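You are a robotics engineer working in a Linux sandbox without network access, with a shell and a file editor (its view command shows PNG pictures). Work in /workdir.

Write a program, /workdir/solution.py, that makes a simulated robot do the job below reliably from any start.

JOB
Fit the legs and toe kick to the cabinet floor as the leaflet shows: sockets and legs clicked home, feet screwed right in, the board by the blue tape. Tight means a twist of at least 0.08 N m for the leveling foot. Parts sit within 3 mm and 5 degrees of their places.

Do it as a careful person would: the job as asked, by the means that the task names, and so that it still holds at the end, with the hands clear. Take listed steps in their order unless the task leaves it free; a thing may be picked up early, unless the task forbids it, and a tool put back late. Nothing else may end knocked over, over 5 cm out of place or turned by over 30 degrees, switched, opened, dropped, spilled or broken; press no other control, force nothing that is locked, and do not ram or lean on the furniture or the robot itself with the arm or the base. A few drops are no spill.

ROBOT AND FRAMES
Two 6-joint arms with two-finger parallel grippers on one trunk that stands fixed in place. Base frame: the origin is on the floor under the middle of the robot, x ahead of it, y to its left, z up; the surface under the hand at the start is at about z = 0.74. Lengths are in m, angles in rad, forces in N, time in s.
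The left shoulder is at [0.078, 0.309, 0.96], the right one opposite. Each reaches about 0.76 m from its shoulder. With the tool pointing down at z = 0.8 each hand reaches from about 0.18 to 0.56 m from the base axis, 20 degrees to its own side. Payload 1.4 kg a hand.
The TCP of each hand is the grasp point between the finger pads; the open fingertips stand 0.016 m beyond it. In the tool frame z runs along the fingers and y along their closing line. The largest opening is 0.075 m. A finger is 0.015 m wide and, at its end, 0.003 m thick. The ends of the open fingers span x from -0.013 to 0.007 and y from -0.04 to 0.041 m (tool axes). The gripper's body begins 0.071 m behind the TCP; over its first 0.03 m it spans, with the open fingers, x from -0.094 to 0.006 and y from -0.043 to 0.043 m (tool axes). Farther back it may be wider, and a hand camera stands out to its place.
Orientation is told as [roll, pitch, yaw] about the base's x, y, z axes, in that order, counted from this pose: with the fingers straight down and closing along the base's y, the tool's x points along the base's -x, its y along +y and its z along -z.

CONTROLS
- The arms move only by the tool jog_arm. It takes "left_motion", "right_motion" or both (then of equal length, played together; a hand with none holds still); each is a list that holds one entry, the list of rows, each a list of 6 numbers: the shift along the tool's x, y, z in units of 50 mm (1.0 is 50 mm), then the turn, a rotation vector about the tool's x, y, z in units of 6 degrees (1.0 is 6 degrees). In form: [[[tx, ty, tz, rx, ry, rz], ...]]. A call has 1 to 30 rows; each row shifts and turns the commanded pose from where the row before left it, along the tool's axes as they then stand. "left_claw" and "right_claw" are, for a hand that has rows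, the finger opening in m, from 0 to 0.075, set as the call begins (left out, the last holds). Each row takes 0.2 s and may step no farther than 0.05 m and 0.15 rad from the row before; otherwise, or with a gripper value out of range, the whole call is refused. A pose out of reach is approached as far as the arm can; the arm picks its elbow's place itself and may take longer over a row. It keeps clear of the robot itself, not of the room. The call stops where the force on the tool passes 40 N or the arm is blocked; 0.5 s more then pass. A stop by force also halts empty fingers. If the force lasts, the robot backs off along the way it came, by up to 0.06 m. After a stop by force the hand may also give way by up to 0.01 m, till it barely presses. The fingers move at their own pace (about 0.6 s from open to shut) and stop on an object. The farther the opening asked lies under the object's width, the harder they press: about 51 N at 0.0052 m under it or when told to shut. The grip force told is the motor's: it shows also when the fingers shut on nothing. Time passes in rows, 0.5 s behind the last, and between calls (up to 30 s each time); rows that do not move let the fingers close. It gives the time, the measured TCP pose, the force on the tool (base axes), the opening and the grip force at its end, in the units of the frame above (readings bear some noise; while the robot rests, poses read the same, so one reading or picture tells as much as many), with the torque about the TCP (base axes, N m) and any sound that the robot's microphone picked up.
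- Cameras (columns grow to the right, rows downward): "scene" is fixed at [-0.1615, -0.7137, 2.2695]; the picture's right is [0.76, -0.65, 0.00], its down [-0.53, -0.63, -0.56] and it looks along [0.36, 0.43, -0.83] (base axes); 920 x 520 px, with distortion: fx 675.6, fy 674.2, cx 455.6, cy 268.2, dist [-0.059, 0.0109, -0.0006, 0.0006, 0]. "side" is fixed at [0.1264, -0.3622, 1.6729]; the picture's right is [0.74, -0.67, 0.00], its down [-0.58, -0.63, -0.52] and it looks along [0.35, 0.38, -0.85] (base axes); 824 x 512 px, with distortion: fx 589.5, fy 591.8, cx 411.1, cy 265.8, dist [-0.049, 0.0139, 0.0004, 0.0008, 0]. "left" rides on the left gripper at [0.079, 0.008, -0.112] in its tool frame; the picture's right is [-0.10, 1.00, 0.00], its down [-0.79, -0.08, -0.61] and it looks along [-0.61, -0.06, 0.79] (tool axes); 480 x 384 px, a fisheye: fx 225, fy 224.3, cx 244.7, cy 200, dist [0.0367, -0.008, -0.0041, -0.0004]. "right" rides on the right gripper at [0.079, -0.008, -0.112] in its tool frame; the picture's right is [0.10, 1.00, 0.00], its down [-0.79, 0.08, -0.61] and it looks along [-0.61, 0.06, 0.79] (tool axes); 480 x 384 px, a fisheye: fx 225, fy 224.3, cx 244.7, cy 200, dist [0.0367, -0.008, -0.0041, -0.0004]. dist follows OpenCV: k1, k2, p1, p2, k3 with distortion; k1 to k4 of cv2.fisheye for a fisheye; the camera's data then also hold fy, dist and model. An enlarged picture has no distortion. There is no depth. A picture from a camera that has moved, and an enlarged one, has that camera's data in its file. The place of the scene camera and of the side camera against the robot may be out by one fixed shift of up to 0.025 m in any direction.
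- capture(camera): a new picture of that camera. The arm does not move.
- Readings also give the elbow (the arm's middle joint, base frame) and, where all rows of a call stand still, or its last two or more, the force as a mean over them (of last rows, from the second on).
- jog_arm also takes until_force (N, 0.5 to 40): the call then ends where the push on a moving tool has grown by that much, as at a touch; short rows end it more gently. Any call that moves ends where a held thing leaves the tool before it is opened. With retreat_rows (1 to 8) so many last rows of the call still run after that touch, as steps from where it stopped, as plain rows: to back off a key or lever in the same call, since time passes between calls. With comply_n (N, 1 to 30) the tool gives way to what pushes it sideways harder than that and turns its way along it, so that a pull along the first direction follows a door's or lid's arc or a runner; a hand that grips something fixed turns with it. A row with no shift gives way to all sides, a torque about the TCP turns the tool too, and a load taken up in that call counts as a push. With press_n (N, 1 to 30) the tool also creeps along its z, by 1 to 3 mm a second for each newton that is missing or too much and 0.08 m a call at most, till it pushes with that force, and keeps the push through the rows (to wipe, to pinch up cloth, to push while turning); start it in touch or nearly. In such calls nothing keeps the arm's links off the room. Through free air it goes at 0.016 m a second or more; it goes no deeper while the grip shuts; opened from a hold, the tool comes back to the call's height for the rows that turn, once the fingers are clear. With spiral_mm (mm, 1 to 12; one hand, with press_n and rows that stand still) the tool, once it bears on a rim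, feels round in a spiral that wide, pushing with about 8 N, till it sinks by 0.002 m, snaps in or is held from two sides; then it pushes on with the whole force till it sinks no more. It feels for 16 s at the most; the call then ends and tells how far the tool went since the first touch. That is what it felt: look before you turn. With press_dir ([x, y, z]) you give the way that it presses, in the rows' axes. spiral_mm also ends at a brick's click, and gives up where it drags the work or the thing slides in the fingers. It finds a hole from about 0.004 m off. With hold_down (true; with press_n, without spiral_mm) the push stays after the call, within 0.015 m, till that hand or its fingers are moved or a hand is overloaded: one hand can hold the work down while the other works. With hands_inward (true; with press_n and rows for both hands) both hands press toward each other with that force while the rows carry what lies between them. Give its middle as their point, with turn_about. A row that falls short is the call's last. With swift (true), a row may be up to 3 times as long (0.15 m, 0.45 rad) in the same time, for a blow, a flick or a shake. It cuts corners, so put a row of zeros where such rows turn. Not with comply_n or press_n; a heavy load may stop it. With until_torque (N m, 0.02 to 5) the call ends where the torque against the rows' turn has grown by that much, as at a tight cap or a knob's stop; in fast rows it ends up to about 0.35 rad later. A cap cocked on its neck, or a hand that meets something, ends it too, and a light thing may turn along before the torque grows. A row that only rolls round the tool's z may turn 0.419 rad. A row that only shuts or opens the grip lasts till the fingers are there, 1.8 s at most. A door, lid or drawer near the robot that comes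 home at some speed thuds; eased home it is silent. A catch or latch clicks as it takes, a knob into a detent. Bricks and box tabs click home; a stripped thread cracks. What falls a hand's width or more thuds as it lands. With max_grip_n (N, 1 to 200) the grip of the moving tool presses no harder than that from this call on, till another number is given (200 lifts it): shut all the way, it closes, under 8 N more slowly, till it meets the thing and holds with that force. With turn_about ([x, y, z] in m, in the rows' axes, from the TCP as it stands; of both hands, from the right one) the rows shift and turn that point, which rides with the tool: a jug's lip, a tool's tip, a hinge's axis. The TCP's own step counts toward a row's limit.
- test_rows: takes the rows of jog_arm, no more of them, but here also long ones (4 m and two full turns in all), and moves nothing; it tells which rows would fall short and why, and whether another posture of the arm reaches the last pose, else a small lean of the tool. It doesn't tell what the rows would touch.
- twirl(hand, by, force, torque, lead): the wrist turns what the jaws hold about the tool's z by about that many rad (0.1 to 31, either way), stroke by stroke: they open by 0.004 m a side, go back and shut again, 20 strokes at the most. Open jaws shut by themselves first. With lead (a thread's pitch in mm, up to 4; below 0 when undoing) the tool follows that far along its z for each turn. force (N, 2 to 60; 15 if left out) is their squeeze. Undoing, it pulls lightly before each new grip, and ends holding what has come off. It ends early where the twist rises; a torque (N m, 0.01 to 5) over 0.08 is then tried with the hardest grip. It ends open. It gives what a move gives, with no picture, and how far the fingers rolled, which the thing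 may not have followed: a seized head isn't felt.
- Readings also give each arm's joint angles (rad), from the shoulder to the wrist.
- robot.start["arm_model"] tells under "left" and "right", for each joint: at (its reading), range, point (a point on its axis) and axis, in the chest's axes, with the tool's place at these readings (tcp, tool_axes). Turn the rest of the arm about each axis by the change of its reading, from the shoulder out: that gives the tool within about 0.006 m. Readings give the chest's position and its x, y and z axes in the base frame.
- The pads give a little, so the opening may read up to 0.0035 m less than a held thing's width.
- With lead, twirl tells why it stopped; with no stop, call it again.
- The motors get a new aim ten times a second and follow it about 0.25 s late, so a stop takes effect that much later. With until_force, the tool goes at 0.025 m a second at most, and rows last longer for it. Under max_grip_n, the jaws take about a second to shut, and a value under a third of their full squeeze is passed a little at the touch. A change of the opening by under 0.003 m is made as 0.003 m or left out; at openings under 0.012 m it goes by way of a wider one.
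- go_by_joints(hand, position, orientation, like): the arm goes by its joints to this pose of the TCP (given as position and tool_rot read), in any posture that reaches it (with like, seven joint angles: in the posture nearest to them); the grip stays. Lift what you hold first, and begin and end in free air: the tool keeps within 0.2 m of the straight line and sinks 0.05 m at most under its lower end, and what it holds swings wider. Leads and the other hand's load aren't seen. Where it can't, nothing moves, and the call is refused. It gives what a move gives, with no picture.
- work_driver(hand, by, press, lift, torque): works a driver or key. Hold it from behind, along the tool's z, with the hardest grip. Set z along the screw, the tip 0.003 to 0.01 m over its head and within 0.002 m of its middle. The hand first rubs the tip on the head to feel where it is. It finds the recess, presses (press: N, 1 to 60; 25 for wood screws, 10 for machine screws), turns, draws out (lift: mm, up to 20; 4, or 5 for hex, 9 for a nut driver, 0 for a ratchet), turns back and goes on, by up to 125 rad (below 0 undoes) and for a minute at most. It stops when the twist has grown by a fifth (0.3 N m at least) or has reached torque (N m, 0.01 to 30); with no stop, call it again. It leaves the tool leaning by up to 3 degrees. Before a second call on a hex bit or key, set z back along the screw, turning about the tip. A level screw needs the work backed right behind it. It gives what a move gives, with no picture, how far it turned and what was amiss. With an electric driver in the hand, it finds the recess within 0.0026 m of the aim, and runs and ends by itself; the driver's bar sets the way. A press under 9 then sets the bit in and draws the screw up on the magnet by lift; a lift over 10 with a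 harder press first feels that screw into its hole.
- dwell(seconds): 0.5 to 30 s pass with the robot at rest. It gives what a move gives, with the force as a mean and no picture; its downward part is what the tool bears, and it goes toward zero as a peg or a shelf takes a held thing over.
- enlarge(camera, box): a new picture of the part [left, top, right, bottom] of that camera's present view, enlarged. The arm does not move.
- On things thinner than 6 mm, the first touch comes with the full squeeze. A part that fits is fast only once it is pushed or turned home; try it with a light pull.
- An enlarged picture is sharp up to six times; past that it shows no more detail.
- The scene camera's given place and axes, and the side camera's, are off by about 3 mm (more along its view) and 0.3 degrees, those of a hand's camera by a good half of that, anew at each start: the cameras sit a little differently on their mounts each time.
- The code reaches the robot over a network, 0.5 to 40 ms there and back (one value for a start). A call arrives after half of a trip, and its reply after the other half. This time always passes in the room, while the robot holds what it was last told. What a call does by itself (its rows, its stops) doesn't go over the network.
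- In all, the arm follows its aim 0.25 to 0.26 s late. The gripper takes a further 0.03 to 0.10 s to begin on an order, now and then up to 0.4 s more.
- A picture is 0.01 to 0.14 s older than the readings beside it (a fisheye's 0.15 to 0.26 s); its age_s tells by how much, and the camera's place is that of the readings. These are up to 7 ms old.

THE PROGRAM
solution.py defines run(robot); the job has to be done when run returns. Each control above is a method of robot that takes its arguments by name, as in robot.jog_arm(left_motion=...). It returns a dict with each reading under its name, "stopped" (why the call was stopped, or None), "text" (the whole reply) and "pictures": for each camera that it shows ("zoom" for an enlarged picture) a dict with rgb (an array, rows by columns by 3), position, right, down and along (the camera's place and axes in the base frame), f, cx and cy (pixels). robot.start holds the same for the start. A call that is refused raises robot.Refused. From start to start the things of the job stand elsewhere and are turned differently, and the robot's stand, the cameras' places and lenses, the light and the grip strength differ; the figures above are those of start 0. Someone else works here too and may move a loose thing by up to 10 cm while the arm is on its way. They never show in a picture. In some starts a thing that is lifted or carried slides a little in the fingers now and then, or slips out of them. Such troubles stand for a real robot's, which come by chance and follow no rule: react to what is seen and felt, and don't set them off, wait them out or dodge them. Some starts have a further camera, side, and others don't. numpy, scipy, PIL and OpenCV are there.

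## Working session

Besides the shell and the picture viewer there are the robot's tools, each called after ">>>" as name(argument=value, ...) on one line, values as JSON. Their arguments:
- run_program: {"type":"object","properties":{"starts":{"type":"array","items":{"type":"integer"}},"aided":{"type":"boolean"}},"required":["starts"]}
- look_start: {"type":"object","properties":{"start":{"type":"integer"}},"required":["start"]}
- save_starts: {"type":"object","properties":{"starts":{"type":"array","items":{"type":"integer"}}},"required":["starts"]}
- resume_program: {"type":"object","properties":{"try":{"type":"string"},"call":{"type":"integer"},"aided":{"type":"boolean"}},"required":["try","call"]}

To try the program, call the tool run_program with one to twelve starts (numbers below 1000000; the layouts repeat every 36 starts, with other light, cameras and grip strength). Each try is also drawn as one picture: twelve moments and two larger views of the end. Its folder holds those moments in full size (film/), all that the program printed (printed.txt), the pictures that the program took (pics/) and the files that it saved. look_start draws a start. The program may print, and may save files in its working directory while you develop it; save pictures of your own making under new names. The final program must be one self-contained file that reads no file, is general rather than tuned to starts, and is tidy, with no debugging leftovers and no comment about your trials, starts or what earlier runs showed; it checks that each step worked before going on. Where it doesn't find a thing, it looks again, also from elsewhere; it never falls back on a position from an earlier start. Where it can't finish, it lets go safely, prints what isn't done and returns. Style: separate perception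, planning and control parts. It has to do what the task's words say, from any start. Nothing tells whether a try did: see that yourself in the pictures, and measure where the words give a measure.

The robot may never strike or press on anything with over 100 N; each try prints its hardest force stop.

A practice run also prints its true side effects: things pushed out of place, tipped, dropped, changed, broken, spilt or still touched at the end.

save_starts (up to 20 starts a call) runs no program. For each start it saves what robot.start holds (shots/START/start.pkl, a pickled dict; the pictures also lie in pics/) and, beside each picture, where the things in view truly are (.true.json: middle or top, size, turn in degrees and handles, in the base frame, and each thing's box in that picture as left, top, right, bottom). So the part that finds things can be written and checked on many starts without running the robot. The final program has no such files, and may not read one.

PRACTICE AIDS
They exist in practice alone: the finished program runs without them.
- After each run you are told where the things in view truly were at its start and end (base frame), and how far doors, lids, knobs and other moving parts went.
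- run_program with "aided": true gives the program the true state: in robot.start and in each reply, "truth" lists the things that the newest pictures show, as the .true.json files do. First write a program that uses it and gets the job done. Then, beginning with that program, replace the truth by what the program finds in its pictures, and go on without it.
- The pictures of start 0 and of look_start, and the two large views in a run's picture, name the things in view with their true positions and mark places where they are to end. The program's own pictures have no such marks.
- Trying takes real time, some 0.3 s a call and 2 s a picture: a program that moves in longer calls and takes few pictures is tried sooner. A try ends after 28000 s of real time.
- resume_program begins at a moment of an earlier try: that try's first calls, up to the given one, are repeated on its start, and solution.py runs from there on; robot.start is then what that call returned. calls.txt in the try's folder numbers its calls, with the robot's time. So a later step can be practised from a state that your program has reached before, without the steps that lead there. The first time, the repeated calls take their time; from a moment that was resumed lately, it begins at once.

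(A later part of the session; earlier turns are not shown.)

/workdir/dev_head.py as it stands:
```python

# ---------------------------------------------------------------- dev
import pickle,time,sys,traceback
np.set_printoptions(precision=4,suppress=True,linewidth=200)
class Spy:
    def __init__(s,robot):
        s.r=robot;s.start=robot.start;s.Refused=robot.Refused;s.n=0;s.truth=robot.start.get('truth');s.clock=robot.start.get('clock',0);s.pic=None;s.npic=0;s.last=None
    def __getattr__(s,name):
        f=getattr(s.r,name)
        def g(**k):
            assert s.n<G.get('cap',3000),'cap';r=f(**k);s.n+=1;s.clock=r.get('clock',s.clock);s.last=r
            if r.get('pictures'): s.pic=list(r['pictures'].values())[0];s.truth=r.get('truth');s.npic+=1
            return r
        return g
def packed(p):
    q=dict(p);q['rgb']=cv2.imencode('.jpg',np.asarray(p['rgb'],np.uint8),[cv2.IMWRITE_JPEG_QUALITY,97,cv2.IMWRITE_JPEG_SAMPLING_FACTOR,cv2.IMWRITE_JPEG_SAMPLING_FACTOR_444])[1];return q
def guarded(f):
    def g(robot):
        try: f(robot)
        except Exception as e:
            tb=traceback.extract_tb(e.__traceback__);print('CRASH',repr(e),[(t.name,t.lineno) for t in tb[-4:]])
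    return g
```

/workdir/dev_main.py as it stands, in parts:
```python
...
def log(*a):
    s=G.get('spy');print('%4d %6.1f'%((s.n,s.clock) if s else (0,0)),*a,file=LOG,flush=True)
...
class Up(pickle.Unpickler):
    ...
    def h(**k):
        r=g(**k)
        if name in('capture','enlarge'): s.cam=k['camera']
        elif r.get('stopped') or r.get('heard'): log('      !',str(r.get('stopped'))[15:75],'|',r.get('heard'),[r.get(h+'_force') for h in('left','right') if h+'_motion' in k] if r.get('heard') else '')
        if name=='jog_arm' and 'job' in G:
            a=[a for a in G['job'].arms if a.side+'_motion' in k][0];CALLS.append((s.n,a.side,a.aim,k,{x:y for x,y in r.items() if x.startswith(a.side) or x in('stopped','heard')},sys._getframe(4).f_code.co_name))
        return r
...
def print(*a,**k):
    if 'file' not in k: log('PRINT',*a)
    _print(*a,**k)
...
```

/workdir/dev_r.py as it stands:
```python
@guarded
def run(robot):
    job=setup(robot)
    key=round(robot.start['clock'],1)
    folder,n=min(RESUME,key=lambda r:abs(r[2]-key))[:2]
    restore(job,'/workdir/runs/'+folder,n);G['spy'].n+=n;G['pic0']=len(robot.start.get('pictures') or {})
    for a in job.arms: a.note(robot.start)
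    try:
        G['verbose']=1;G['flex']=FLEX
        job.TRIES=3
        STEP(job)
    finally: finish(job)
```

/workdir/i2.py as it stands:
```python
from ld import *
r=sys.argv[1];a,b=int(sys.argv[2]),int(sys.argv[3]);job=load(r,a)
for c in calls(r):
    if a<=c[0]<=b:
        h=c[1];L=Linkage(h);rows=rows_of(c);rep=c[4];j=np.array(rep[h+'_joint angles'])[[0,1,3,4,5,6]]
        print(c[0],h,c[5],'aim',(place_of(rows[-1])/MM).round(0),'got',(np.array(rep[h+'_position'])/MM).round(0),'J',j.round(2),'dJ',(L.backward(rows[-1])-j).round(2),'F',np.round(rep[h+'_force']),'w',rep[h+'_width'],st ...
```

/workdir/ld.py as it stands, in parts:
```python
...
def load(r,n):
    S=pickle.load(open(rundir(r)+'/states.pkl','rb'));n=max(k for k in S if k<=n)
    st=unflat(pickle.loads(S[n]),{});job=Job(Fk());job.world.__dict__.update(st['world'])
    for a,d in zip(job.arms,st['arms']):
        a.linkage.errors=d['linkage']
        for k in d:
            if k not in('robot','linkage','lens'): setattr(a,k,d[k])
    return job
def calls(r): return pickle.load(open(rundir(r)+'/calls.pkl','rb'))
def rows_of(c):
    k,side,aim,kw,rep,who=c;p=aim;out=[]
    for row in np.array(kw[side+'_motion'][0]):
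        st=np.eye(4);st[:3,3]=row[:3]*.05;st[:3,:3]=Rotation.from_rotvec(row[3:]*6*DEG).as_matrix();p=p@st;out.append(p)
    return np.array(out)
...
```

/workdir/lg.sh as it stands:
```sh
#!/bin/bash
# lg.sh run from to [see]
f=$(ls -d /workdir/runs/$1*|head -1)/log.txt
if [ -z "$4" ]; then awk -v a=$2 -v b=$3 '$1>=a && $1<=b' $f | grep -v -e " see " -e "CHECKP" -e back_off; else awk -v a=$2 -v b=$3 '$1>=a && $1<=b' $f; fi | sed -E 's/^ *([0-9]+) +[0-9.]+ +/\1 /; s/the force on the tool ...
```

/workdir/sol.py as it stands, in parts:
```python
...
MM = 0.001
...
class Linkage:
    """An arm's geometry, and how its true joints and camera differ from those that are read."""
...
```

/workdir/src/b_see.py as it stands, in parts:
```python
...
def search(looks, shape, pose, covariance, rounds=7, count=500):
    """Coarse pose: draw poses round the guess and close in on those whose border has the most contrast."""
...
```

```bash
cd /workdir; sed -n 100,200p dev_head.py; echo -----; cat dev_main.py; echo ----; cat go.sh; cat dev_x.py
```

```text
-----

import io,functools,os
LOG=open('log.txt','w');G={}
def log(*a):
    s=G.get('spy');print('%4d %6.1f'%((s.n,s.clock) if s else (0,0)),*a,file=LOG,flush=True)
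def mm(v): return '['+' '.join('%.1f'%x for x in np.ravel(v)/MM)+']'
def dg(v): return '['+' '.join('%.1f'%x for x in np.ravel(v)/DEG)+']'
def tw(a,b): t=twist_between(a,b);return mm(t[:3])+dg(t[3:])
def brief(x):
    if isinstance(x,Arm): return x.side
    if isinstance(x,Shape): return x.name
    if isinstance(x,Thing): return '%s@%s/%.0f'%(x.shape.name,mm(x.middle),lean_of(x.pose)/DEG)
    if isinstance(x,Move): return '%s %s c%.1f lean%.0f al%.0f %s'%(x.arm.side,brief(x.thing),x.cost,np.arccos(-(x.thing.pose@x.grasp)[2,2].clip(-1,1))/DEG,np.arccos(-x.grasp[2,2].clip(-1,1))/DEG,'final' if x.final else 'stage'+mm(place_of(x.goal)))
    if isinstance(x,(str,int,bool)): return str(x)
    if isinstance(x,float): return '%.4f'%x
    return ''
def trace(cls,name,after=None,before=True):
    f=getattr(cls,name)
    @functools.wraps(f)
    def g(self,*a,**k):
        if before: log(name,*[b for b in map(brief,a) if b])
        r=f(self,*a,**k)
        if after:
            t=after(self,r,*a)
            if t: log('   ',name,'>',t)
        return r
    setattr(cls,name,g)
SHAPES={s.name:s for s in (FITTED_CLIP,CLIP_RING,CLIP_CHANNEL,PANEL,SOCKET,LEG,FOOT,CLIP,BOARD,LEAFLET,RACK,ROBOT_BEAM,HAND,LINK)}
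class Pk(pickle.Pickler):
    def persistent_id(s,o):
        if isinstance(o,Shape): return o.name
        if isinstance(o,Spy): return 'spy'
        if isinstance(o,View) : return 'view'
class Up(pickle.Unpickler):
    def persistent_load(s,i): return G['spy'] if i=='spy' else None if i=='view' else SHAPES[i]
    def find_class(s,m,n): return globals()[n] if n in globals() and m.split('.')[0] not in('numpy','builtins') else super().find_class(m,n)
def state(job):
    return dict(world=job.world.__dict__,arms=[{**a.__dict__,'linkage':a.linkage.errors} for a in job.arms])
def flat(o):
    if isinstance(o,(Thing,Load)):
        if id(o) not in flat.seen: flat.seen[id(o)]=('OBJ',type(o).__name__,id(o),{k:flat(v) for k,v in o.__dict__.items()})
        return flat.seen[id(o)]
    if isinstance(o,Shape): return ('SHAPE',o.name)
    if isinstance(o,(Spy,View)): return None
    if isinstance(o,dict): return ('DICT',[(flat(k),flat(v)) for k,v in o.items()])
    if isinstance(o,list): return [flat(v) for v in o]
    if isinstance(o,tuple): return ('TUP',[flat(v) for v in o])
    return o
def unflat(o,seen):
    if isinstance(o,list): return [unflat(v,seen) for v in o]
    if not isinstance(o,tuple): return o
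    if o[0]=='SHAPE': return SHAPES[o[1]]
    if o[0]=='DICT': return {unflat(k,seen):unflat(v,seen) for k,v in o[1]}
    if o[0]=='TUP': return tuple(unflat(v,seen) for v in o[1])
    if o[2] not in seen: seen[o[2]]=globals()[o[1]](**{k:unflat(v,seen) for k,v in o[3].items()})
    return seen[o[2]]
STATES={};CALLS=[]
def checkpoint(job,tag=''):
    flat.seen={};STATES[G['spy'].n]=pickle.dumps(flat(state(job)));pickle.dump(STATES,open('states.pkl','wb'));log('CHECKPOINT',tag)
def restore(job,folder,n):
    st=unflat(pickle.loads(pickle.load(open(folder+'/states.pkl','rb'))[n]),{})
    job.world.__dict__.update(st['world'])
    if job.world.panel_origin is None and job.world.panel:
        first=unflat(pickle.loads(sorted(pickle.load(open(folder+'/states.pkl','rb')).items())[0][1]),{});job.world.panel_origin=place_of(first['world']['panel'].pose)
    for a,d in zip(job.arms,st['arms']):
        a.linkage.errors=d['linkage']
        for k in d:
            if k not in('robot','linkage','lens'): setattr(a,k,d[k])
_cap=Spy.__getattr__
def _spy(s,name):
    g=_cap(s,name)
    def h(**k):
        r=g(**k)
        if name in('capture','enlarge'): s.cam=k['camera']
        elif r.get('stopped') or r.get('heard'): log('      !',str(r.get('stopped'))[15:75],'|',r.get('heard'),[r.get(h+'_force') for h in('left','right') if h+'_motion' in k] if r.get('heard') else '')
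        if name=='jog_arm' and 'job' in G:
            a=[a for a in G['job'].arms if a.side+'_motion' in k][0];CALLS.append((s.n,a.side,a.aim,k,{x:y for x,y in r.items() if x.startswith(a.side) or x in('stopped','heard')},sys._getframe(4).f_code.co_name))
        return r
    return h
Spy.__getattr__=_spy
def pic(): return '#%d'%(G['spy'].npic+G.get('pic0',0))
VIEWS=[]
_locate=locate
_vi=View.__init__
def _vinit(s,*a): _vi(s,*a);s.pic=G['spy'].npic+G.get('pic0',0) if 'spy' in G else 0
View.__init__=_vinit
def locate(looks,shape,guess,cov):
  s=_locate(looks,shape,guess,cov)
  if G.get('verbose'):
        log('      see',*['#%d'%v.pic for v in looks],shape.name,'m%.2f d%.2f v%.2f'%(s.match,s.detail,s.in_view),tw(guess@shift(*shape.middle),s.pose@shift(*shape.middle)))
        for view,others in looks.items(): VIEWS.append(dict(n=G['spy'].n,pic=view.pic,cam=view.pose.copy(),side='left' if view.linkage.sense<0 else 'right',errors=view.linkage.errors.copy(),mount=view.mount,width=[a.width for a in G['job'].arms if a.linkage is view.linkage][0],shape=shape.name,guess=guess.copy(),cov=cov,pose=s.pose.copy(),others=[(o.shape.name,o.pose.copy()) for o in others]))
  return s
_print=print
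def print(*a,**k):
    if 'file' not in k: log('PRINT',*a)
    _print(*a,**k)
def tru(job,hole,names=('leveling foot','cabinet leg','leg socket','toe kick clip')):
    T=G['spy'].truth
    if not T: return ''
    T=T['things'] if isinstance(T,dict) else T
    f=[t for t in T if t['name']=='cabinet floor']
    if f: G['tp']=f[0]
    f=G.get('tp')
    if not f: return ''
    P=shift(*f['centre'][:2],PANEL_Z)@turn('z',f['yaw']*DEG);out=[]
    for t in T:
        p=apply(inverse(P),np.array(t['centre']))/MM
        if hole is None:
            if t['name']=='toe kick board': out.append('board%s t%s y%.0f'%(mm(p*MM),t['tilt'],wrap((t['yaw']-f['yaw'])*DEG)/DEG))
        elif t['name'] in names and np.hypot(*(p[:2]-HOLES[hole]))<25:
            out.append('%s(%.0f %.0f %.0f t%s y%.0f)'%(t['name'].split()[-1],*(p[:2]-HOLES[hole]),p[2],t['tilt'],wrap((t['yaw']-f['yaw'])*DEG)/DEG))
    return ' T:'+' '.join(out)
def true_seat(arm):
    T=G['spy'].truth
    if not T or not arm.load: return ''
    T=T['things'] if isinstance(T,dict) else T
    th=arm.load.thing;c=[t for t in T if t['name'].split()[-1]==th.shape.name]
    if not c: return ''
    t=min(c,key=lambda t:np.linalg.norm(t['centre']-th.middle))
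    return ' T%s t%s/%.0f'%(mm(t['centre']-th.middle),t['tilt'],lean_of(th.pose)/DEG)
def setup(robot):
    spy=G['spy']=Spy(robot);job=G['job']=Job(spy)
    for n in('take','press_again','set_down','rake','pull_panel','insert','screw','let_go','back_off','put_aside','take_board','insert_board','draw_board','square_clips','regrip_board','tighten_with_clip','straighten','lift_off'):
        if hasattr(Fitter,n): trace(Fitter,n)
    trace(Fitter,'stroke',lambda s,r,c,hole,*a:'%.0f tw %.2f add %.2f'%(s.world.turned[hole]/DEG,c.twists[-1],c.added_twist),False)
    trace(Fitter,'foot_height',lambda s,r,arm,hole,*a:'h %.1f off%s'%(r/MM,mm(apply(inverse(s.world.home(FOOT,hole)),s.world.fitted[FOOT,hole].middle)[:2]))+tru(job,hole),False)
    trace(Fitter,'leave',None)
    trace(Scout,'height_of_fitted',lambda s,r,arm,shape,hole,*a:'' if shape is FOOT else 'h %s'%(r and round(r/MM,1))+tru(job,hole),False)
    trace(Arm,'unwind')
    trace(Crank,'miss',lambda s,r,*a:'@%.0f '%(s.angle/DEG)+mm(r[:3])+dg(r[3:]),False)
    trace(Crank,'swing',lambda s,r,*a:s.push and '@%.0f F%s T%s'%(s.angle/DEG,s.arm.force.round(0),s.arm.torque),False)
    def after_go(s,r,depth,force=0,*a):
        t='%.1f/%.0fN%s d %.1f off%s F%s T%s'%(depth/MM,force,' wig' if a else '',s.depth/MM,tw(shift(*s.depth*s.down)@s.start@shift(*s.point),s.arm.pose@shift(*s.point)),s.arm.force.round(0),s.arm.torque)
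        if G.get('flex') and force>=10:
            v=s.arm.view();W=job.world;g=W.panel.pose;x=_locate({v:job.scout.in_the_way(s.arm)},PANEL,g,camera_doubt(v,place_of(g),5,1.5))
            true=g@inverse(x.pose)@s.arm.linkage.true_pose(s.arm.joints);t+=' cam'+tw(s.arm.pose,true)
            G.setdefault('FLEX',[]).append((s.arm.side,s.arm.linkage.errors.copy(),s.arm.joints,true,s.arm.force,s.arm.torque,force,x.match,s.point));pickle.dump(G['FLEX'],open('flex.pkl','wb'))
        return t
    trace(Plunge,'go',after_go,False)
    trace(Fitter,'close_in',lambda s,r,arm,th,g,*a:tw(th.pose@g,arm.pose),False)
    trace(Scout,'gauge',lambda s,r,arm,hole,*a:tw(spun_like(r,arm.load.thing.pose) if arm.load.thing.shape.round else r,arm.load.thing.pose)+' rl%.1f'%(lean_of(r,s.world.panel.pose)/DEG)+tru(job,hole),False)
    f4=Scout.sight_load
    def sight_load(s,arm,margin,*a):
        old=arm.load.seat.copy();r=f4(s,arm,margin,*a);mid=shift(*arm.load.thing.shape.middle)
        if not r or np.abs(old-arm.load.seat).max()>1e-6: log('   seat',margin,r,tw(old@mid,arm.load.seat@mid),true_seat(arm))
        return r
    Scout.sight_load=sight_load
    trace(Scout,'check_panel',lambda s,r:mm(place_of(s.world.panel.pose))+'%.1f'%(yaw_of(s.world.panel.pose)/DEG),False)
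    trace(Arm,'grip',lambda s,r,*a:'w %.1f'%(s.width/MM),False)
    for n in('find_missing','learn_ends','find_board','find_panel','check_panel'): trace(Scout,n,lambda s,r,*a:'',n!='learn_ends')
    f=Job.bring
    def bring(self,shape,hole,*a):
        checkpoint(self,'%s %s'%(shape.name,hole));return f(self,shape,hole,*a)
    Job.bring=bring
    trace(Scout,'clip_turn',lambda s,r,w,hole:('None' if r is None else '%.1f'%(r/DEG))+' @%.0f'%(s.world.turned[hole]/DEG)+tru(job,hole,('toe kick clip','leveling foot')),False)
    trace(Scout,'post_watcher',lambda s,r,arm,p,*a:mm(apply(inverse(s.world.panel.pose),place_of(r.pose@r.mount))),False)
    trace(Scout,'gauge_left_board',lambda s,r,*a:('None' if r is None else mm(r[:3])+dg(r[3:]))+tru(job,None),False)
    trace(Clamp,'go',lambda s,r,*a:'%s %s'%(mm(s.state[:3]),[(mm(place_of(a.pose)-place_of(s.starts[a])),round(a.width/MM,1)) for a in s.inwards]),False)
    trace(Scout,'gauge_held_board',lambda s,r,arm,*w:tw(np.eye(4),inverse(r)@arm.load.thing.pose)+' F'+str(arm.force.round(0))+tru(job,None),False)
    def after_fb(s,r,*a):
        return tw(np.eye(4),inverse(s.world.panel.pose)@r.pose)+tru(job,None)
    trace(Scout,'find_board',after_fb,False)
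    f3=Job.fit_board
    def fit_board(self,*a): checkpoint(job,'board');return f3(self,*a)
    Job.fit_board=fit_board
    f2=Fitter.screw
    def screw(self,*a): checkpoint(job,'screw');return f2(self,*a)
    Fitter.screw=screw
    return job
def finish(job):
    checkpoint(job,'end');pickle.dump(VIEWS,open('views.pkl','wb'));pickle.dump(CALLS,open('calls.pkl','wb'))
    _print('t %.0f n %d fitted %d'%(G['spy'].clock,G['spy'].n,len(job.world.fitted)))
----
#!/bin/bash
cd /workdir; cat dev_f.py dev_x.py dev_r.py > dev_y.py; ./dv.sh dev_y.py
RESUME=[]
for s_ in (55,116,144,172,113,95,71):
    for l_ in open('/workdir/runs/058_start%d/log.txt'%s_):
        if 'CHECKPOINT board' in l_: RESUME.append(('058_start%d'%s_,int(l_.split()[0]),float(l_.split()[1])));break
FLEX=False
def tb(job,cam=None):
    if cam: G['spy'].capture(camera=cam)
    T=G['spy'].truth;T=T['things'] if isinstance(T,dict) else T
    return '/'.join('%d'%t['tilt'] for t in T if t['name'] in('toe kick board','toe kick clip'))
def STEP(job):
    G['verbose']=0;job.TRIES=1
    f5=Clamp.go
    def go(s,*a,**k):
        f5(s,*a,**k)
        if sys._getframe(1).f_code.co_name=='square_clips' and G.get('det',0)<12:
            G['det']=G.get('det',0)+1;G['spy'].capture(camera='side' if 'side' in G['spy'].start['pictures'] else 'scene')
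            log('TRUE',[a.force.round(0) for a in s.inwards],tru(job,None),*[tru(job,h,('toe kick clip','leveling foot')).replace('T:','') for h in CLIP_HOLES])
    Clamp.go=go
    job.persist(job.fit_board)
    b=job.world.fitted.get((BOARD,None))
    if b:
        for touches in job.planner.ring_touches(): job.fitter.square_clips(touches)
        job.scout.inspect_board(b)
```

```bash
cd /workdir; cat > j1.py <<'E'
import re,glob
for d in sorted(glob.glob('runs/063*')):
    L=open(d+'/log.txt').read().split('\n');cur=None
    for l in L:
        m=re.match(r'\s*(\d+)\s+[\d.]+ (.*)',l)
        if not m: continue
        n,t=int(m[1]),m[2].strip()
        if t.startswith('CHECKPOINT'): kind=t[11:]
        if t.startswith('insert '): cur=[d[-3:],n,kind]
        elif cur is not None:
            g=re.match(r'go > (\S+?)/(\d+)N( wig)? d (\S+)',t)
            if g: cur.append('%s%s>%s'%(g[1] if g[2]=='0' else g[2]+'N','w' if g[3] else '',g[4]))
            elif t.startswith('!'): cur.append('!' if 'force' in t else 'S' if 'snap' in t else '?')
            elif t.startswith(('leave','PRINT')):
                if kind.startswith(('foot','clip')): print(*cur)
                cur=None
E
python j1.py | cut -c1-170
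```

```text
181 242 clip right tape-side 13.0>13.4 31.0>30.1 5N>29.6 5N>29.5
181 269 clip left tape-side 11.4>9.4 29.4>27.6 5N>26.9 5N>27.0
181 493 foot right tape-side 12.3>11.0 ! 20.3>17.8 5N>17.7 5N>17.7
181 692 foot left tape-side 13.5>8.8 5Nw>15.3 5N>17.7 14.5>17.4 ! 21.5>17.9 5N>17.7 5N>17.7 5N>17.7 7N>17.5 7N>17.5 7Nw>17.3 7N>17.4 5N>17.5 10N>17.1 10N>17.2 7Nw>16.7 7N
181 904 foot right plain 10.9>10.5 18.9>17.3 5N>16.6 5N>16.5
181 1103 foot left plain 12.2>11.6 ! 20.2>18.8 5N>18.4 5N>18.4
183 206 clip right tape-side 12.2>12.2 30.2>29.1 5N>28.8 5N>28.6
183 252 clip left tape-side 13.4>13.9 31.4>30.0 5N>29.6 5N>29.6
187 224 clip right tape-side 13.2>14.3 ! 31.2>29.4 5N>29.6 5N>29.6
187 300 clip left tape-side 12.2>12.1 30.2>28.1 5N>27.9 5N>27.9
187 485 foot right tape-side 13.3>13.7 ! 21.3>18.7 5N>18.5 5N>18.5
187 672 foot right plain 12.3>12.2 ! 20.3>18.6 5N>18.6 5N>18.6
187 806 foot left tape-side 13.5>7.3 5Nw>14.7 5N>17.7 14.5>17.3 ! 21.5>17.5 5N>17.3 5N>17.4 5N>17.4 7N>17.1 7N>17.1 7Nw>16.7 7N>16.8 5N>16.8 10N>17.0 10N>17.1 7Nw>15.8 7N
187 1217 foot left plain 13.9>15.1 ! 21.9>19.1 5N>19.3 5N>19.3
190 283 clip left tape-side 13.5>14.4 31.5>30.5 5N>30.3 5N>30.3
190 313 clip right tape-side 14.5>15.4 32.5>31.3 5N>31.0 5N>31.0
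190 506 foot left tape-side 13.0>4.6 5Nw>12.2 5N>13.7 14.0>14.5 ! 21.0>14.9 5N>13.7 5N>13.7 5N>13.5 7N>13.7 7N>13.7 7Nw>14.0 7N>14.0 5N>14.3 10N>14.5 10N>14.5 7Nw>14.4 7N
190 794 foot right tape-side 15.5>15.4 ! 23.5>21.0 5N>20.8 5N>20.7
190 1029 foot left plain 14.4>8.6 5Nw>16.6 5N>18.9 15.4>18.7 ! 22.4>19.3 5N>19.3 5N>19.2 5N>19.2 7N>19.4 7N>19.4 7Nw>19.3 7N>19.3 5N>19.6
190 1187 foot right plain 13.4>7.6 5Nw>14.6 5N>18.0 14.4>17.7 21.4>18.9 5N>17.9 5N>17.9 5N>17.9 7N>18.1 7N>18.1 7Nw>18.4 7N>18.4 5N>18.5
191 221 clip right tape-side 12.6>12.2 30.6>28.8 5N>28.8 5N>28.9
191 248 clip left tape-side 12.4>7.5 5Nw>12.1 5N>14.9 13.4>15.2 ! 30.4>28.0 5N>27.8 5N>27.8
191 466 foot right tape-side 12.5>12.6 ! 20.5>17.7 5N>17.1 5N>17.1 5N>17.1 7N>17.3 7N>17.3 7Nw>17.4 7N>17.4 5N>17.5 10N>17.6
191 708 foot left tape-side 12.1>4.9 5Nw>13.0 5N>16.2 13.1>16.4 ! 20.1>17.1 5N>16.4 5N>16.4 5N>16.4 7N>16.2 7N>16.2 7Nw>15.7 7N>15.8 5N>16.0 10N>16.1 10N>16.1 7Nw>15.0 7N
191 936 foot right plain 12.4>11.6 20.4>18.8 5N>18.2 5N>18.1
191 1069 foot left plain 11.8>11.1 ! 19.8>18.8 5N>18.5 5N>18.5
195 221 clip right tape-side 12.0>6.8 5Nw>13.9 5N>16.2 13.0>16.6 ! 30.0>20.3 5N>22.0 5N>22.4 5N>23.3 7N>25.8 7N>26.6 7Nw>27.1 7N>27.3
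195 262 clip left tape-side 12.8>12.6 30.8>29.3 5N>28.8 5N>28.9
195 510 foot right tape-side 13.3>12.3 21.3>19.7 5N>18.7 5N>18.5
195 698 foot left tape-side 12.2>11.1 ! 20.2>17.6 5N>17.9 5N>17.9
195 884 foot right plain 11.9>12.0 19.9>18.6 5N>18.1 5N>18.1
195 1076 foot left plain 11.9>11.7 ! 19.9>18.3 5N>19.0 5N>19.1
197 200 clip right tape-side 12.3>11.6 30.3>28.4 5N>28.1 5N>28.3
197 230 clip left tape-side 13.0>13.2 31.0>29.6 5N>29.4 5N>29.4
197 773 foot left tape-side 12.4>12.1 ! 20.4>17.5 5N>17.3 5N>17.3 5N>17.3 7N>17.2 7N>17.2 7Nw>17.0 7N>16.8 5N>16.8 10N>16.7 10N>16.9 7Nw>17.0 7N>17.0 5N>17.1 10N>16.8 13N
197 1013 foot right tape-side 11.7>11.0 ! 19.7>17.5 5N>18.0 5N>18.1
197 1197 foot left plain 13.6>14.1 ! 21.6>19.1 5N>18.5 5N>18.3 5N>18.2 7N>17.9 7N>17.9 7Nw>12.2 7N>12.2 5N>11.9 10N>11.1 10N>11.1 7Nw>7.4 7N>8.7 5N>10.0 10N>11.5 13N>11.2
197 1280 foot left plain 12.7>8.9 5Nw>13.4 5N>16.0 13.7>15.9 ! 20.7>16.9 5N>17.4 5N>17.6 5N>17.6 7N>17.3 7N>17.3 7Nw>17.6 7N>17.6 5N>17.7
198 231 clip right tape-side 11.8>10.3 29.8>28.6 5N>28.0 5N>28.0
198 284 clip left tape-side 13.2>12.2 31.2>29.3 5N>28.6 5N>28.6
198 554 foot right tape-side 14.0>13.2 22.0>19.9 5N>18.8 5N>18.8 5N>18.8 7N>18.4 7N>18.4 7Nw>19.1 7N>19.1
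198 776 foot left tape-side 12.4>11.0 20.4>18.8 5N>18.7 5N>18.7
198 990 foot right plain 11.2>10.1 19.2>19.1 5N>18.8 5N>18.6
198 1127 foot left plain 13.9>9.3 5Nw>17.6 5N>19.1 14.9>19.0 ! 21.9>19.8 5N>19.3 5N>19.3
202 251 clip right tape-side 10.9>9.6 28.9>27.5 5N>26.5 5N>26.5
202 303 clip left tape-side 15.0>14.0 33.0>31.2 5N>30.9 5N>30.9
202 521 foot right tape-side 11.7>10.9 19.7>17.5 5N>16.8 5N>16.8
202 707 foot left tape-side 12.7>12.8 ! 20.7>18.0 5N>18.2 5N>18.2
202 888 foot right plain 12.4>12.1 ! 20.4>18.6 5N>18.6 5N>18.6
202 1020 foot left plain 15.5>14.2 23.5>21.7 5N>20.6 5N>20.6
204 254 clip right tape-side 12.0>10.8 30.0>28.9 5N>28.4 5N>28.2
204 308 clip left tape-side 12.8>12.4 30.8>28.8 5N>28.6 5N>28.6
204 542 foot right tape-side 8.6>6.7 16.6>13.9 5N>14.4 5N>14.4
204 763 foot left tape-side 12.9>15.5 ! 20.9>18.2 5N>17.9 5N>17.9 5N>17.8 7N>18.0
204 951 foot right plain 13.3>13.9 ! 21.3>19.2 5N>19.3 5N>19.3
204 1124 foot left plain 13.2>12.8 21.2>19.6 5N>19.6 5N>19.6
207 237 clip right tape-side 12.0>11.4 30.0>28.7 5N>28.1 5N>28.0
207 296 clip left tape-side 10.0>9.2 28.0>25.9 5N>25.3 5N>25.3
207 549 foot right tape-side 15.3>15.7 ! 23.3>20.4 5N>20.9 5N>21.0
207 751 foot left tape-side 13.4>9.1 5Nw>8.1 5N>7.6 14.4>9.3 -3.6>-5.4 11.3>6.6 5Nw>5.1 5N>4.9 12.3>6.5 -5.7>-12.5 9.6>6.3 5Nw>17.8 5N>21.2 10.6>8.1 17.6>19.1 5N>21.2 5N>
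207 896 foot left tape-side 14.2>14.4 22.2>19.7 5N>18.9 5N>18.8 5N>18.8 7N>18.6 7N>18.6 7Nw>18.7 7N>18.7 5N>19.0 10N>18.6 10N>18.5 7Nw>18.6 7N>18.6 5N>18.8 10N>18.5 13N>1
207 1094 foot right plain 12.9>8.6 5Nw>14.0 5N>17.3 13.9>18.3 20.9>19.5 5N>18.9 5N>18.7
209 203 clip right tape-side 12.3>12.7 ! 30.3>27.8 5N>27.7 5N>27.7
209 236 clip left tape-side 12.0>12.1 ! 30.0>28.2 5N>28.4 5N>28.6
209 412 foot right tape-side 12.8>13.9 ! 20.8>19.3 5N>19.5 5N>19.5
209 641 foot left tape-side 12.4>10.6 ! 20.4>17.4 5N>18.2 5N>18.1
209 835 foot right plain 13.9>13.9 ! 21.9>19.7 5N>19.5 5N>19.5
209 1051 foot left plain 11.4>10.1 ! 19.4>15.6 5N>14.8 5N>14.5 5N>14.5 7N>14.4 7N>14.4 7Nw>7.2 7N>7.2 5N>7.5 10N>9.0 10N>10.2 7Nw>2.9 7N>2.5 5N>1.4 10N>1.6 13N>2.2 13N>2.
```

```bash
cd /workdir; ./lg.sh 063_start197 1205 1235 | cut -c1-140; python i2.py 063_start197 1208 1230 | cut -c1-190
```

```text
1205 gauge > [1.2 0.6 29.6][0.8 0.3 0.0] rl0.9 T:f(-2 1 108 t0 y55) l(1 -1 45 t0 y-129) s(1 -1 9 t0 y49)
1208 gauge > [-0.2 -0.8 27.7][-0.0 0.1 -0.0] rl1.0 T:f(-2 -1 107 t1 y56) l(1 -1 45 t0 y-129) s(1 -1 9 t0 y49)
1211 gauge > [-0.7 0.8 29.6][-0.3 0.1 -0.0] rl0.7 T:f(-3 -0 109 t1 y56) l(1 -1 45 t0 y-129) s(1 -1 9 t0 y49)
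1212 go > 13.6/0N d 14.1 off[0.5 -2.5 0.0][-0.3 -0.3 -0.1] F[1. -0. 1.] T[-0.02 -0.02 0.03]
1213 !force 
1213 go > 21.6/0N d 19.1 off[0.6 -2.2 0.0][-0.3 -0.2 -0.1] F[-0. -1. 2.] T[0.05 0.05 0. ]
1214 go > 19.1/5N d 18.5 off[0.6 -2.9 0.0][0.3 -0.5 -0.1] F[0. 1. -1.] T[ 0.1 -0.02 0. ]
1215 go > 18.5/5N d 18.3 off[0.2 -3.5 0.0][0.1 -0.5 0.0] F[-0. -0. -2.] T[ 0.05 -0.02 0.03]
1216 go > 18.3/5N d 18.2 off[0.1 -3.7 0.0][0.1 -0.5 0.0] F[-0. -0. -1.] T[ 0.06 -0.02 0.04]
1217 go > 18.2/7N d 17.9 off[0.3 -4.3 0.0][-0.0 -0.6 -0.0] F[1. 2. 2.] T[ 0.08 -0.04 0.02]
1218 go > 17.9/7N d 17.9 off[0.3 -4.3 0.0][-0.0 -0.6 -0.0] F[1. 2. 2.] T[ 0.1 -0.01 0.03]
1221 go > 13.1/7N wig d 12.2 off[1.2 -1.0 0.0][0.4 -0.4 -0.2] F[1. -1. -0.] T[ 0.04 0. -0.03]
1222 go > 12.2/7N d 12.2 off[1.2 -1.0 0.0][0.3 -0.5 -0.2] F[0. 0. -0.] T[ 0.08 0.02 -0.01]
1223 go > 12.2/5N d 11.9 off[0.7 -1.3 0.0][0.6 -0.4 -0.2] F[1. 3. -0.] T[ 0.01 0.01 -0.01]
1224 go > 11.9/10N d 11.1 off[1.5 -0.8 0.0][0.7 -0.5 -0.3] F[0. 1. -1.] T[0.08 0. 0. ]
1225 go > 11.1/10N d 11.1 off[1.5 -0.8 0.0][0.7 -0.5 -0.3] F[0. 0. -2.] T[0.09 0. 0. ]
1228 go > 5.9/7N wig d 7.4 off[-1.0 -4.4 0.0][-0.2 -0.3 -0.4] F[2. 2. -1.] T[ 0.03 -0.06 0.01]
1229 go > 7.4/7N d 8.7 off[-1.3 -4.5 -0.0][-0.1 -0.2 -0.2] F[2. 1. 2.] T[-0.01 -0.01 -0.01]
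1230 go > 8.7/5N d 10.0 off[-1.0 -4.1 -0.0][-0.5 -0.1 -0.1] F[1. -1. -1.] T[ 0. -0.04 -0.05]
1231 go > 10.0/10N d 11.5 off[-0.4 -4.6 0.0][-0.4 -0.1 -0.4] F[1. 1. -0.] T[ 0.01 -0.06 0. ]
1232 go > 11.5/13N d 11.2 off[-1.0 -4.0 0.0][-0.4 -0.3 -0.2] F[3. 0. -1.] T[ 0.05 -0.03 0. ]
1233 go > 11.2/13N d 11.2 off[-0.9 -3.9 0.0][-0.3 -0.3 -0.2] F[1. 1. -1.] T[ 0.06 -0.05 -0.03]
1233 leave left left plain 0.0705 0.0090 0.0035 False
1233 let_go left 0.0705
1209 left steer aim [ 45. 517. 889.] got [ 47. 518. 886.] J [-1.52 -0.39  2.54  0.58  1.8   0.36] dJ [-0.01 -0.02  0.01  0.   -0.   -0.01] F [-0.  0.  0.] w 0.0497 
1212 left bear aim [ 45. 517. 875.] got [ 47. 516. 872.] J [-1.52 -0.37  2.58  0.52  1.8   0.36] dJ [-0.01 -0.02  0.   -0.    0.   -0.01] F [-0. -1.  1.] w 0.0497 
1213 left bear aim [ 45. 517. 867.] got [ 47. 516. 867.] J [-1.52 -0.36  2.6   0.49  1.8   0.36] dJ [-0.01 -0.01  0.01 -0.02 -0.   -0.01] F [-0. -1.  2.] w 0.0497 stopped in row 4 (left hand
1214 left bear aim [ 46. 508. 865.] got [ 47. 514. 867.] J [-1.53 -0.38  2.61  0.49  1.8   0.36] dJ [-0.    0.   -0.    0.03 -0.   -0.01] F [-1. -1. -0.] w 0.0495 
1215 left bear aim [ 46. 508. 866.] got [ 47. 514. 867.] J [-1.53 -0.38  2.61  0.49  1.8   0.36] dJ [-0.   -0.   -0.    0.03 -0.   -0.01] F [-0. -1. -1.] w 0.0495 
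1216 left bear aim [ 46. 508. 866.] got [ 47. 514. 867.] J [-1.53 -0.38  2.61  0.49  1.8   0.36] dJ [-0.   -0.   -0.    0.03 -0.   -0.01] F [ 0. -0. -2.] w 0.0495 
1217 left bear aim [ 46. 505. 865.] got [ 47. 513. 867.] J [-1.53 -0.38  2.61  0.5   1.79  0.36] dJ [-0.    0.   -0.    0.03 -0.   -0.01] F [1. 2. 1.] w 0.0495 
1218 left bear aim [ 46. 505. 865.] got [ 47. 513. 867.] J [-1.53 -0.38  2.61  0.5   1.79  0.36] dJ [-0.    0.   -0.    0.04 -0.   -0.01] F [0. 2. 3.] w 0.0495 
1219 left glide aim [ 45. 512. 871.] got [ 46. 514. 870.] J [-1.54 -0.4   2.61  0.5   1.78  0.35] dJ [-0.   -0.01  0.    0.01  0.   -0.  ] F [1. 2. 1.] w 0.0495 
1220 left glide aim [ 44. 513. 873.] got [ 46. 513. 872.] J [-1.55 -0.42  2.61  0.5   1.78  0.35] dJ [-0.   -0.    0.    0.    0.   -0.01] F [ 1.  0. -1.] w 0.0495 
1221 left bear aim [ 45. 499. 869.] got [ 46. 511. 872.] J [-1.55 -0.43  2.62  0.5   1.77  0.35] dJ [-0.01 -0.01  0.01  0.05 -0.   -0.01] F [ 1. -1. -0.] w 0.0495 
1222 left bear aim [ 45. 499. 870.] got [ 46. 511. 872.] J [-1.55 -0.43  2.62  0.5   1.77  0.35] dJ [-0.01 -0.01  0.    0.05 -0.   -0.01] F [ 0. -0. -0.] w 0.0495 
1223 left bear aim [ 44. 503. 872.] got [ 46. 511. 873.] J [-1.55 -0.44  2.62  0.5   1.77  0.34] dJ [-0.01 -0.   -0.    0.04 -0.   -0.01] F [ 1.  2. -0.] w 0.0495 
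1224 left bear aim [ 45. 494. 868.] got [ 47. 511. 873.] J [-1.55 -0.44  2.62  0.5   1.77  0.35] dJ [-0.01  0.    0.    0.07 -0.   -0.01] F [ 0.  1. -1.] w 0.0495 
1225 left bear aim [ 45. 494. 869.] got [ 47. 511. 873.] J [-1.55 -0.44  2.62  0.5   1.77  0.35] dJ [-0.01 -0.    0.    0.07 -0.   -0.01] F [-0.  1. -1.] w 0.0495 
1226 left glide aim [ 45. 511. 877.] got [ 46. 514. 877.] J [-1.55 -0.46  2.62  0.49  1.77  0.34] dJ [-0.01 -0.01 -0.    0.02 -0.01 -0.01] F [ 1.  1. -0.] w 0.0495 
1227 left glide aim [ 44. 513. 879.] got [ 46. 516. 879.] J [-1.56 -0.47  2.63  0.48  1.77  0.34] dJ [-0.01 -0.01  0.    0.02 -0.01 -0.01] F [1. 1. 1.] w 0.0495 
1228 left bear aim [ 44. 500. 874.] got [ 44. 511. 877.] J [-1.57 -0.49  2.65  0.49  1.75  0.33] dJ [ 0.   -0.   -0.    0.05  0.    0.  ] F [ 2.  2. -1.] w 0.0495 
1229 left bear aim [ 44. 500. 873.] got [ 44. 511. 875.] J [-1.57 -0.49  2.65  0.48  1.75  0.33] dJ [ 0.   -0.   -0.    0.05  0.    0.  ] F [1. 0. 2.] w 0.0495 
1230 left bear aim [ 44. 504. 874.] got [ 44. 512. 874.] J [-1.57 -0.48  2.65  0.48  1.76  0.33] dJ [ 0.   -0.01  0.    0.03 -0.    0.  ] F [ 0. -2. -2.] w 0.0495 
```

```bash
cd /workdir; cat > j2.py <<'E'
from ld import *
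n=0
for r in ['063_start%d'%s for s in (181,187,190,191,197,209,204)]:
    C=calls(r)
    for h in('left','right'):
        S=[c for c in C if c[1]==h];L=Linkage(h)
        def lag(c):
            rep=c[4];j=np.array(rep[h+'_joint angles'])[[0,1,3,4,5,6]];a=rows_of(c)[-1]
            return (a[2,3]-rep[h+'_position'][2])/MM
        for i,c in enumerate(S):
            if c[4]['stopped'] and 'force' in c[4]['stopped'] and i>2 and i+8<len(S) and n<45:
                n+=1
                print(r[-3:],c[0],h[0],' '.join('%s%.1f'%(x[5][0],lag(x)) for x in S[i-3:i]),'| z %.1f'%(c[4][h+'_position'][2]/MM),'|',' '.join('%s%.1f'%(x[5][0],lag(x)) for x in S[i+1:i+10]))
E
python j2.py; grep -m3 "force on the tool changed" runs/063_start197/calls.txt | cut -c1-600; python - <<'E'
import pickle
C=pickle.load(open('/workdir/runs/063_start197/calls.pkl','rb'))
print([c[4]['stopped'] for c in C if c[0]==1213])
E
```

```text
181 219 l s-1.6 s-1.1 b-2.4 | z 796.2 | b-2.6 b-4.5 b-5.0 b-6.5 g-0.5 g-0.9 l0.0 g0.2 t-4.0
181 325 l s0.4 s0.8 b-1.1 | z 826.3 | b-10.2 b-20.0 b-26.9 b-33.2 b-39.8 b-55.0 g7.8 g1.8 l9.4
181 331 l b-26.9 b-33.2 b-39.8 | z 816.6 | g7.8 g1.8 l9.4 g10.9 t0.8 s1.7 g2.1 g5.7 t-1.9
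181 381 l s1.4 s1.5 b1.5 | z 819.7 | b-10.0 b-20.3 b-28.0 b-34.4 g-1.8 g1.3 l1.9 g3.3 t-0.5
181 404 l t-1.0 s-0.6 s-0.7 | z 779.6 | g-0.0 g-0.1 l-0.0 g1.0 t-1.3 s-0.9 g-0.5 g2.4 t0.1
181 432 l b-6.1 b-6.5 b4.4 | z 822.5 | b-9.6 b-18.3 g-0.5 g-0.2 l0.0 g0.2 t-3.2 s-3.4 g-2.6
181 453 l t-0.1 s-0.7 s-1.4 | z 782.3 | g-1.1 g-1.3 l-1.3 g0.9 t-2.9 s-1.4 s-1.6 g-0.7 g1.6
181 477 l t-0.3 s0.5 b-1.1 | z 824.7 | b-3.8 b-7.9 b-11.8 g-0.5 g0.5 l0.6 g0.9 t-1.2 s-2.9
181 511 l s-1.7 s-1.6 b-2.9 | z 868.0 | b-5.3 b-5.1 g-1.4 g-1.3 l-1.7 g4.0 t-0.3 s-1.6 s-0.1
181 714 l b-0.6 b-4.5 b6.5 | z 862.6 | b-7.1 b-6.8 b-6.8 b-10.8 b-10.7 g3.2 g3.1 b-9.5 b-10.2
181 1118 l s1.3 s1.4 b0.8 | z 867.7 | b-0.9 b-0.6 g2.0 g1.7 l1.7 g1.9 t-1.7 s-0.4 b0.3
181 1087 r t-3.2 s-3.1 s-2.8 | z 800.9 | g-2.2 g-3.3 l-2.1 g3.3 t6.3 t5.0 g6.1 g5.4 t6.1
187 187 l s0.3 s0.4 b-0.9 | z 789.0 | b-1.3 b-2.8 b-4.2 b-5.4 b-5.5 b-6.6 g0.5 g0.6 l0.1
187 212 l t-2.0 s-1.2 s0.3 | z 778.2 | g-0.0 g0.4 l0.2 g0.3 t-0.4 s-1.1 g-1.3 g2.3 t-1.3
187 236 l s-1.4 s-2.1 b-1.1 | z 782.7 | b-6.3 b-6.6 g-1.8 g-1.8 l-0.1 g3.2 t3.5 t-1.3 s-1.6
187 343 l s-2.0 s-2.0 b-2.3 | z 827.3 | b-14.5 b-27.3 b-39.0 g-2.1 g-2.2 l0.8 g1.9 t-0.6 t-2.6
187 436 l t0.1 s-0.8 s-1.1 | z 782.0 | g-0.4 g-0.5 l0.5 g1.6 t-0.3 s-1.7 g-1.3 g2.7 t0.9
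187 467 l b-1.9 b-3.2 b0.6 | z 815.5 | b-5.2 b-9.9 b-14.0 g-2.1 g-1.3 l-0.3 g-0.2 t-2.9 s-2.6
187 497 l s-1.6 s-2.4 b-2.0 | z 863.3 | b-7.2 b-7.0 g-1.9 g-2.3 l-0.7 g3.1 t-2.1 s-1.1 b2.5
187 687 l s-0.8 s-0.7 b-0.9 | z 861.3 | b-4.0 b-4.0 g-0.7 g-0.7 l0.9 g1.2 t-1.5 s-1.2 b0.2
187 821 l b-1.3 b-5.4 b4.3 | z 858.5 | b-8.5 b-8.1 b-8.2 b-12.1 b-11.8 g0.8 g1.0 b-9.9 b-10.7
187 1229 l s2.8 s1.3 b2.5 | z 858.4 | b-3.5 b-3.7 g1.4 g1.3 l1.5 g1.8 t-0.2 s-0.6 b-0.6
190 139 l s-2.2 s-1.7 b-4.0 | z 797.1 | b-5.6 b-10.5 b-15.0 b-19.5 g-0.6 g-1.5 l-1.8 g3.2 t0.4
190 233 l s-2.3 s-1.7 b-3.7 | z 800.3 | b-9.5 b-16.6 b-22.0 g-0.5 g-1.5 l-2.2 g2.6 t-0.3 t0.1
190 363 l s-0.2 s-1.1 b-1.6 | z 821.3 | b-6.5 b-11.4 g-0.4 g-0.7 l-1.0 g3.8 t0.1 s0.3 g0.6
190 400 l b-7.2 b-9.0 b4.1 | z 835.1 | b-9.2 b-23.6 b-36.9 b-48.1 g3.0 g4.4 l2.5 g-3.1 t-2.1
190 458 l t0.5 s-3.4 s-3.2 | z 782.7 | g-2.3 g-3.2 l-3.8 g2.3 t-1.3 s-2.5 s-4.4 s-6.5 s-10.4
190 472 l s-2.5 s-4.4 s-6.5 | z 785.3 | g0.0 g4.1 t0.8 t0.6 s0.1 b0.8 b-3.9 b-13.9 b-26.4
190 486 l t0.6 s0.1 b0.8 | z 826.8 | b-13.9 b-26.4 b-36.7 g-0.1 g0.2 l-0.1 g4.2 t-1.5 t-1.5
190 1342 l t8.8 g8.7 g8.4 | z 771.8 | b-19.1 g-0.8 g-0.8 g3.6 t3.5 t-0.9 t-0.9 t0.0 s-0.5
190 171 r t-1.4 s-0.2 b-1.9 | z 790.8 | b-13.5 b-25.4 b-35.2 b-44.2 g-3.1 g-0.5 l0.4 g1.4 t0.9
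190 268 r t-1.3 s-0.9 s0.0 | z 784.2 | g-1.4 g-0.9 l-0.4 g3.1 t1.8 t-0.8 s0.9 s0.3 g0.4
190 543 r b-8.1 b-14.1 b3.3 | z 869.4 | b-16.9 b-15.6 b-15.8 b-22.4 b-22.6 g3.2 g2.9 b-23.2 b-23.0
190 821 r s3.1 s0.9 b0.8 | z 864.0 | b-4.5 b-4.4 g1.2 g1.3 l1.9 g2.3 t3.2 s-0.7 s-0.4
190 1056 r b-2.7 b-8.4 b3.1 | z 869.0 | b-10.7 b-10.8 b-10.7 b-14.4 b-14.6 g-0.1 g-0.8 b-14.6 b-15.1
191 204 l s0.1 s-0.8 b-1.6 | z 788.3 | b-3.0 b-4.5 b-5.0 b-5.0 g-0.1 g-0.8 l-0.7 g-0.4 t0.2
191 263 l b-1.2 b-2.9 b0.9 | z 781.8 | b-5.6 b-5.5 g-0.7 g-1.0 l-0.7 g2.2 t2.5 t-0.6 t1.5
191 309 l b-5.5 b-6.9 b3.5 | z 806.6 | b-10.2 b-20.7 b-28.9 g-0.4 g0.2 l0.5 g3.0 t3.1 s3.5
191 362 l s1.3 s0.5 b1.4 | z 823.2 | b-3.5 b-7.6 b-11.1 g1.3 g0.7 l0.8 g3.4 t-0.4 s-0.5
191 384 l t-1.1 s-0.2 s-0.4 | z 780.4 | g-0.5 g-0.3 l-0.1 g0.5 t-2.8 s-2.0 g-1.1 g1.6 t-1.9
191 412 l b-9.7 b-10.3 b-2.3 | z 815.4 | b-10.3 b-16.7 b-23.5 g-3.0 g-1.9 l-0.8 g-0.6 t-0.5 t-7.3
191 481 l s1.1 s1.2 b1.3 | z 864.1 | b-4.4 b-3.8 b-3.8 b-5.7 b-5.8 g0.8 g1.2 b-5.4 b-5.8
191 730 l b0.2 b-4.5 b5.5 | z 853.7 | b-7.9 b-7.1 b-7.1 b-11.0 b-10.8 g2.0 g1.7 b-9.7 b-10.5
191 1081 l s1.1 s1.8 b1.2 | z 854.8 | b-6.0 b-5.7 g1.2 g-0.6 l-0.2 g0.9 t-0.6 s-1.3 b-0.4
197 121 l s-0.8 s-0.6 b-1.2 | z 792.4 | b-3.4 b-5.7 b-6.9 b-9.6 g-0.3 g-0.6 l0.2 g2.5 t-0.8
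["stopped in row 4 (left hand): the force on the tool changed by as much as was asked; the commanded pose now lies on the row's line, as far along as the tool got"]
```

```bash
cd /workdir; cat > j3.py <<'E'
import re,glob,numpy as np
for d in sorted(glob.glob('runs/063*')):
    L=open(d+'/log.txt').read().split('\n');tot=0;small=0
    for i,l in enumerate(L):
        m=re.search(r'^\s*(\d+).*see (#\d+) cabinet floor m(\S+) d(\S+) v(\S+) \[(.*?)\]\[(.*?)\]',l)
        if m:
            t=np.array(m[6].split(),float);tot+=1;small+=float(m[5])<.2
            if float(m[3])<.7 or (np.hypot(*t[:2])>8 and float(m[5])<.3): print(d[-3:],m[1],m[2],m[3],m[4],m[5],t,m[7],'|',L[i+1][12:75].strip())
    print(d[-3:],tot,small)
E
python j3.py | cut -c1-150
```

```text
181 1310 #561 0.69 0.69 0.45 [-1.   0.8 -0.6] 0.0 0.3 0.1 | see #560 #561 board m0.89 d0.81 v0.46 [2.2 2.6 -0.3][-4.5
181 257 2
183 34 4
187 2091 #774 0.69 0.69 0.50 [1.5 2.4 0.4] 0.1 -0.1 0.2 | see #774 board m0.71 d0.71 v0.85 [-9.4 -58.8 -0.1][0.0 0.
187 466 57
190 288 21
191 1308 #550 0.69 0.69 0.50 [ 1.3  0.2 -0.6] 0.0 -0.1 0.2 | see #550 board m0.66 d0.66 v0.81 [22.1 -48.8 -0.1][0.0 -0
191 394 44
195 441 48
197 317 #136 0.89 0.89 0.11 [ -9.3 -12.8   1. ] 0.6 0.6 -2.7 | see #137 leg m0.25 d0.25 v0.54 [-1.0 2.5 -3.3][-1.5 -0.6
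197 190 4
198 497 #211 0.00 0.00 0.00 [0. 0. 0.] -0.0 -0.0 0.0 | see #211 cabinet floor m0.00 d0.00 v0.00 [0.0 0.0 0.0][-0
198 497 #211 0.00 0.00 0.00 [0. 0. 0.] -0.0 -0.0 0.0 | PRINT Setback: the cabinet floor is not where it was.
198 1366 #565 0.67 0.67 0.48 [ 1.1  0.1 -1.5] 0.3 -0.1 0.1 | see #564 #565 board m0.64 d0.60 v0.48 [-1.3 2.9 -0.1][-5.
198 1378 #569 0.67 0.67 0.49 [-0.1 -0.5 -0.1] -0.1 -0.0 -0.0 | see #568 #569 board m0.74 d0.68 v0.47 [1.3 2.6 -0.2][-4.9
198 1408 #579 0.68 0.68 0.50 [2.4 2.1 0.7] -0.0 -0.2 0.3 | see #579 board m0.48 d0.41 v0.91 [-11.2 -36.0 -0.1][-0.0
198 1524 #620 0.69 0.69 0.50 [2.4 2.3 0.4] 0.0 -0.2 0.3 | see #620 board m0.48 d0.48 v0.91 [-11.4 -36.9 -0.1][-0.0
198 1640 #661 0.69 0.69 0.50 [2.1 2.9 0.9] 0.0 -0.2 0.4 | see #661 board m0.53 d0.53 v0.91 [-10.8 -37.3 -0.0][-0.0
198 1871 #743 0.69 0.69 0.49 [2.1 1.6 0.5] -0.0 -0.2 0.3 | see #743 board m0.51 d0.51 v0.91 [-10.9 -36.9 -0.1][0.0 -
198 1996 #790 0.69 0.69 0.49 [2.1 1.1 0.6] -0.1 -0.2 0.2 | see #790 board m0.49 d0.46 v0.91 [-10.7 -36.5 -0.1][-0.0
198 2111 #831 0.69 0.69 0.49 [2.5 2.4 0.6] 0.0 -0.2 0.3 | see #831 board m0.49 d0.48 v0.91 [-10.9 -37.0 -0.1][-0.0
198 458 6
202 230 6
204 283 9
207 754 #344 0.91 0.91 0.13 [-3.  15.8  7.4] 1.4 0.5 0.3 | see #345 foot m0.91 d0.85 v0.72 [0.8 -0.3 0.3][-0.0 0.0 -
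207 797 #367 0.93 0.93 0.10 [-0.1  8.2  4.1] 0.8 0.2 -0.5 | see #368 foot m0.77 d0.77 v0.75 [0.3 -0.3 -0.3][0.1 -0.1
207 216 27
209 185 3
```

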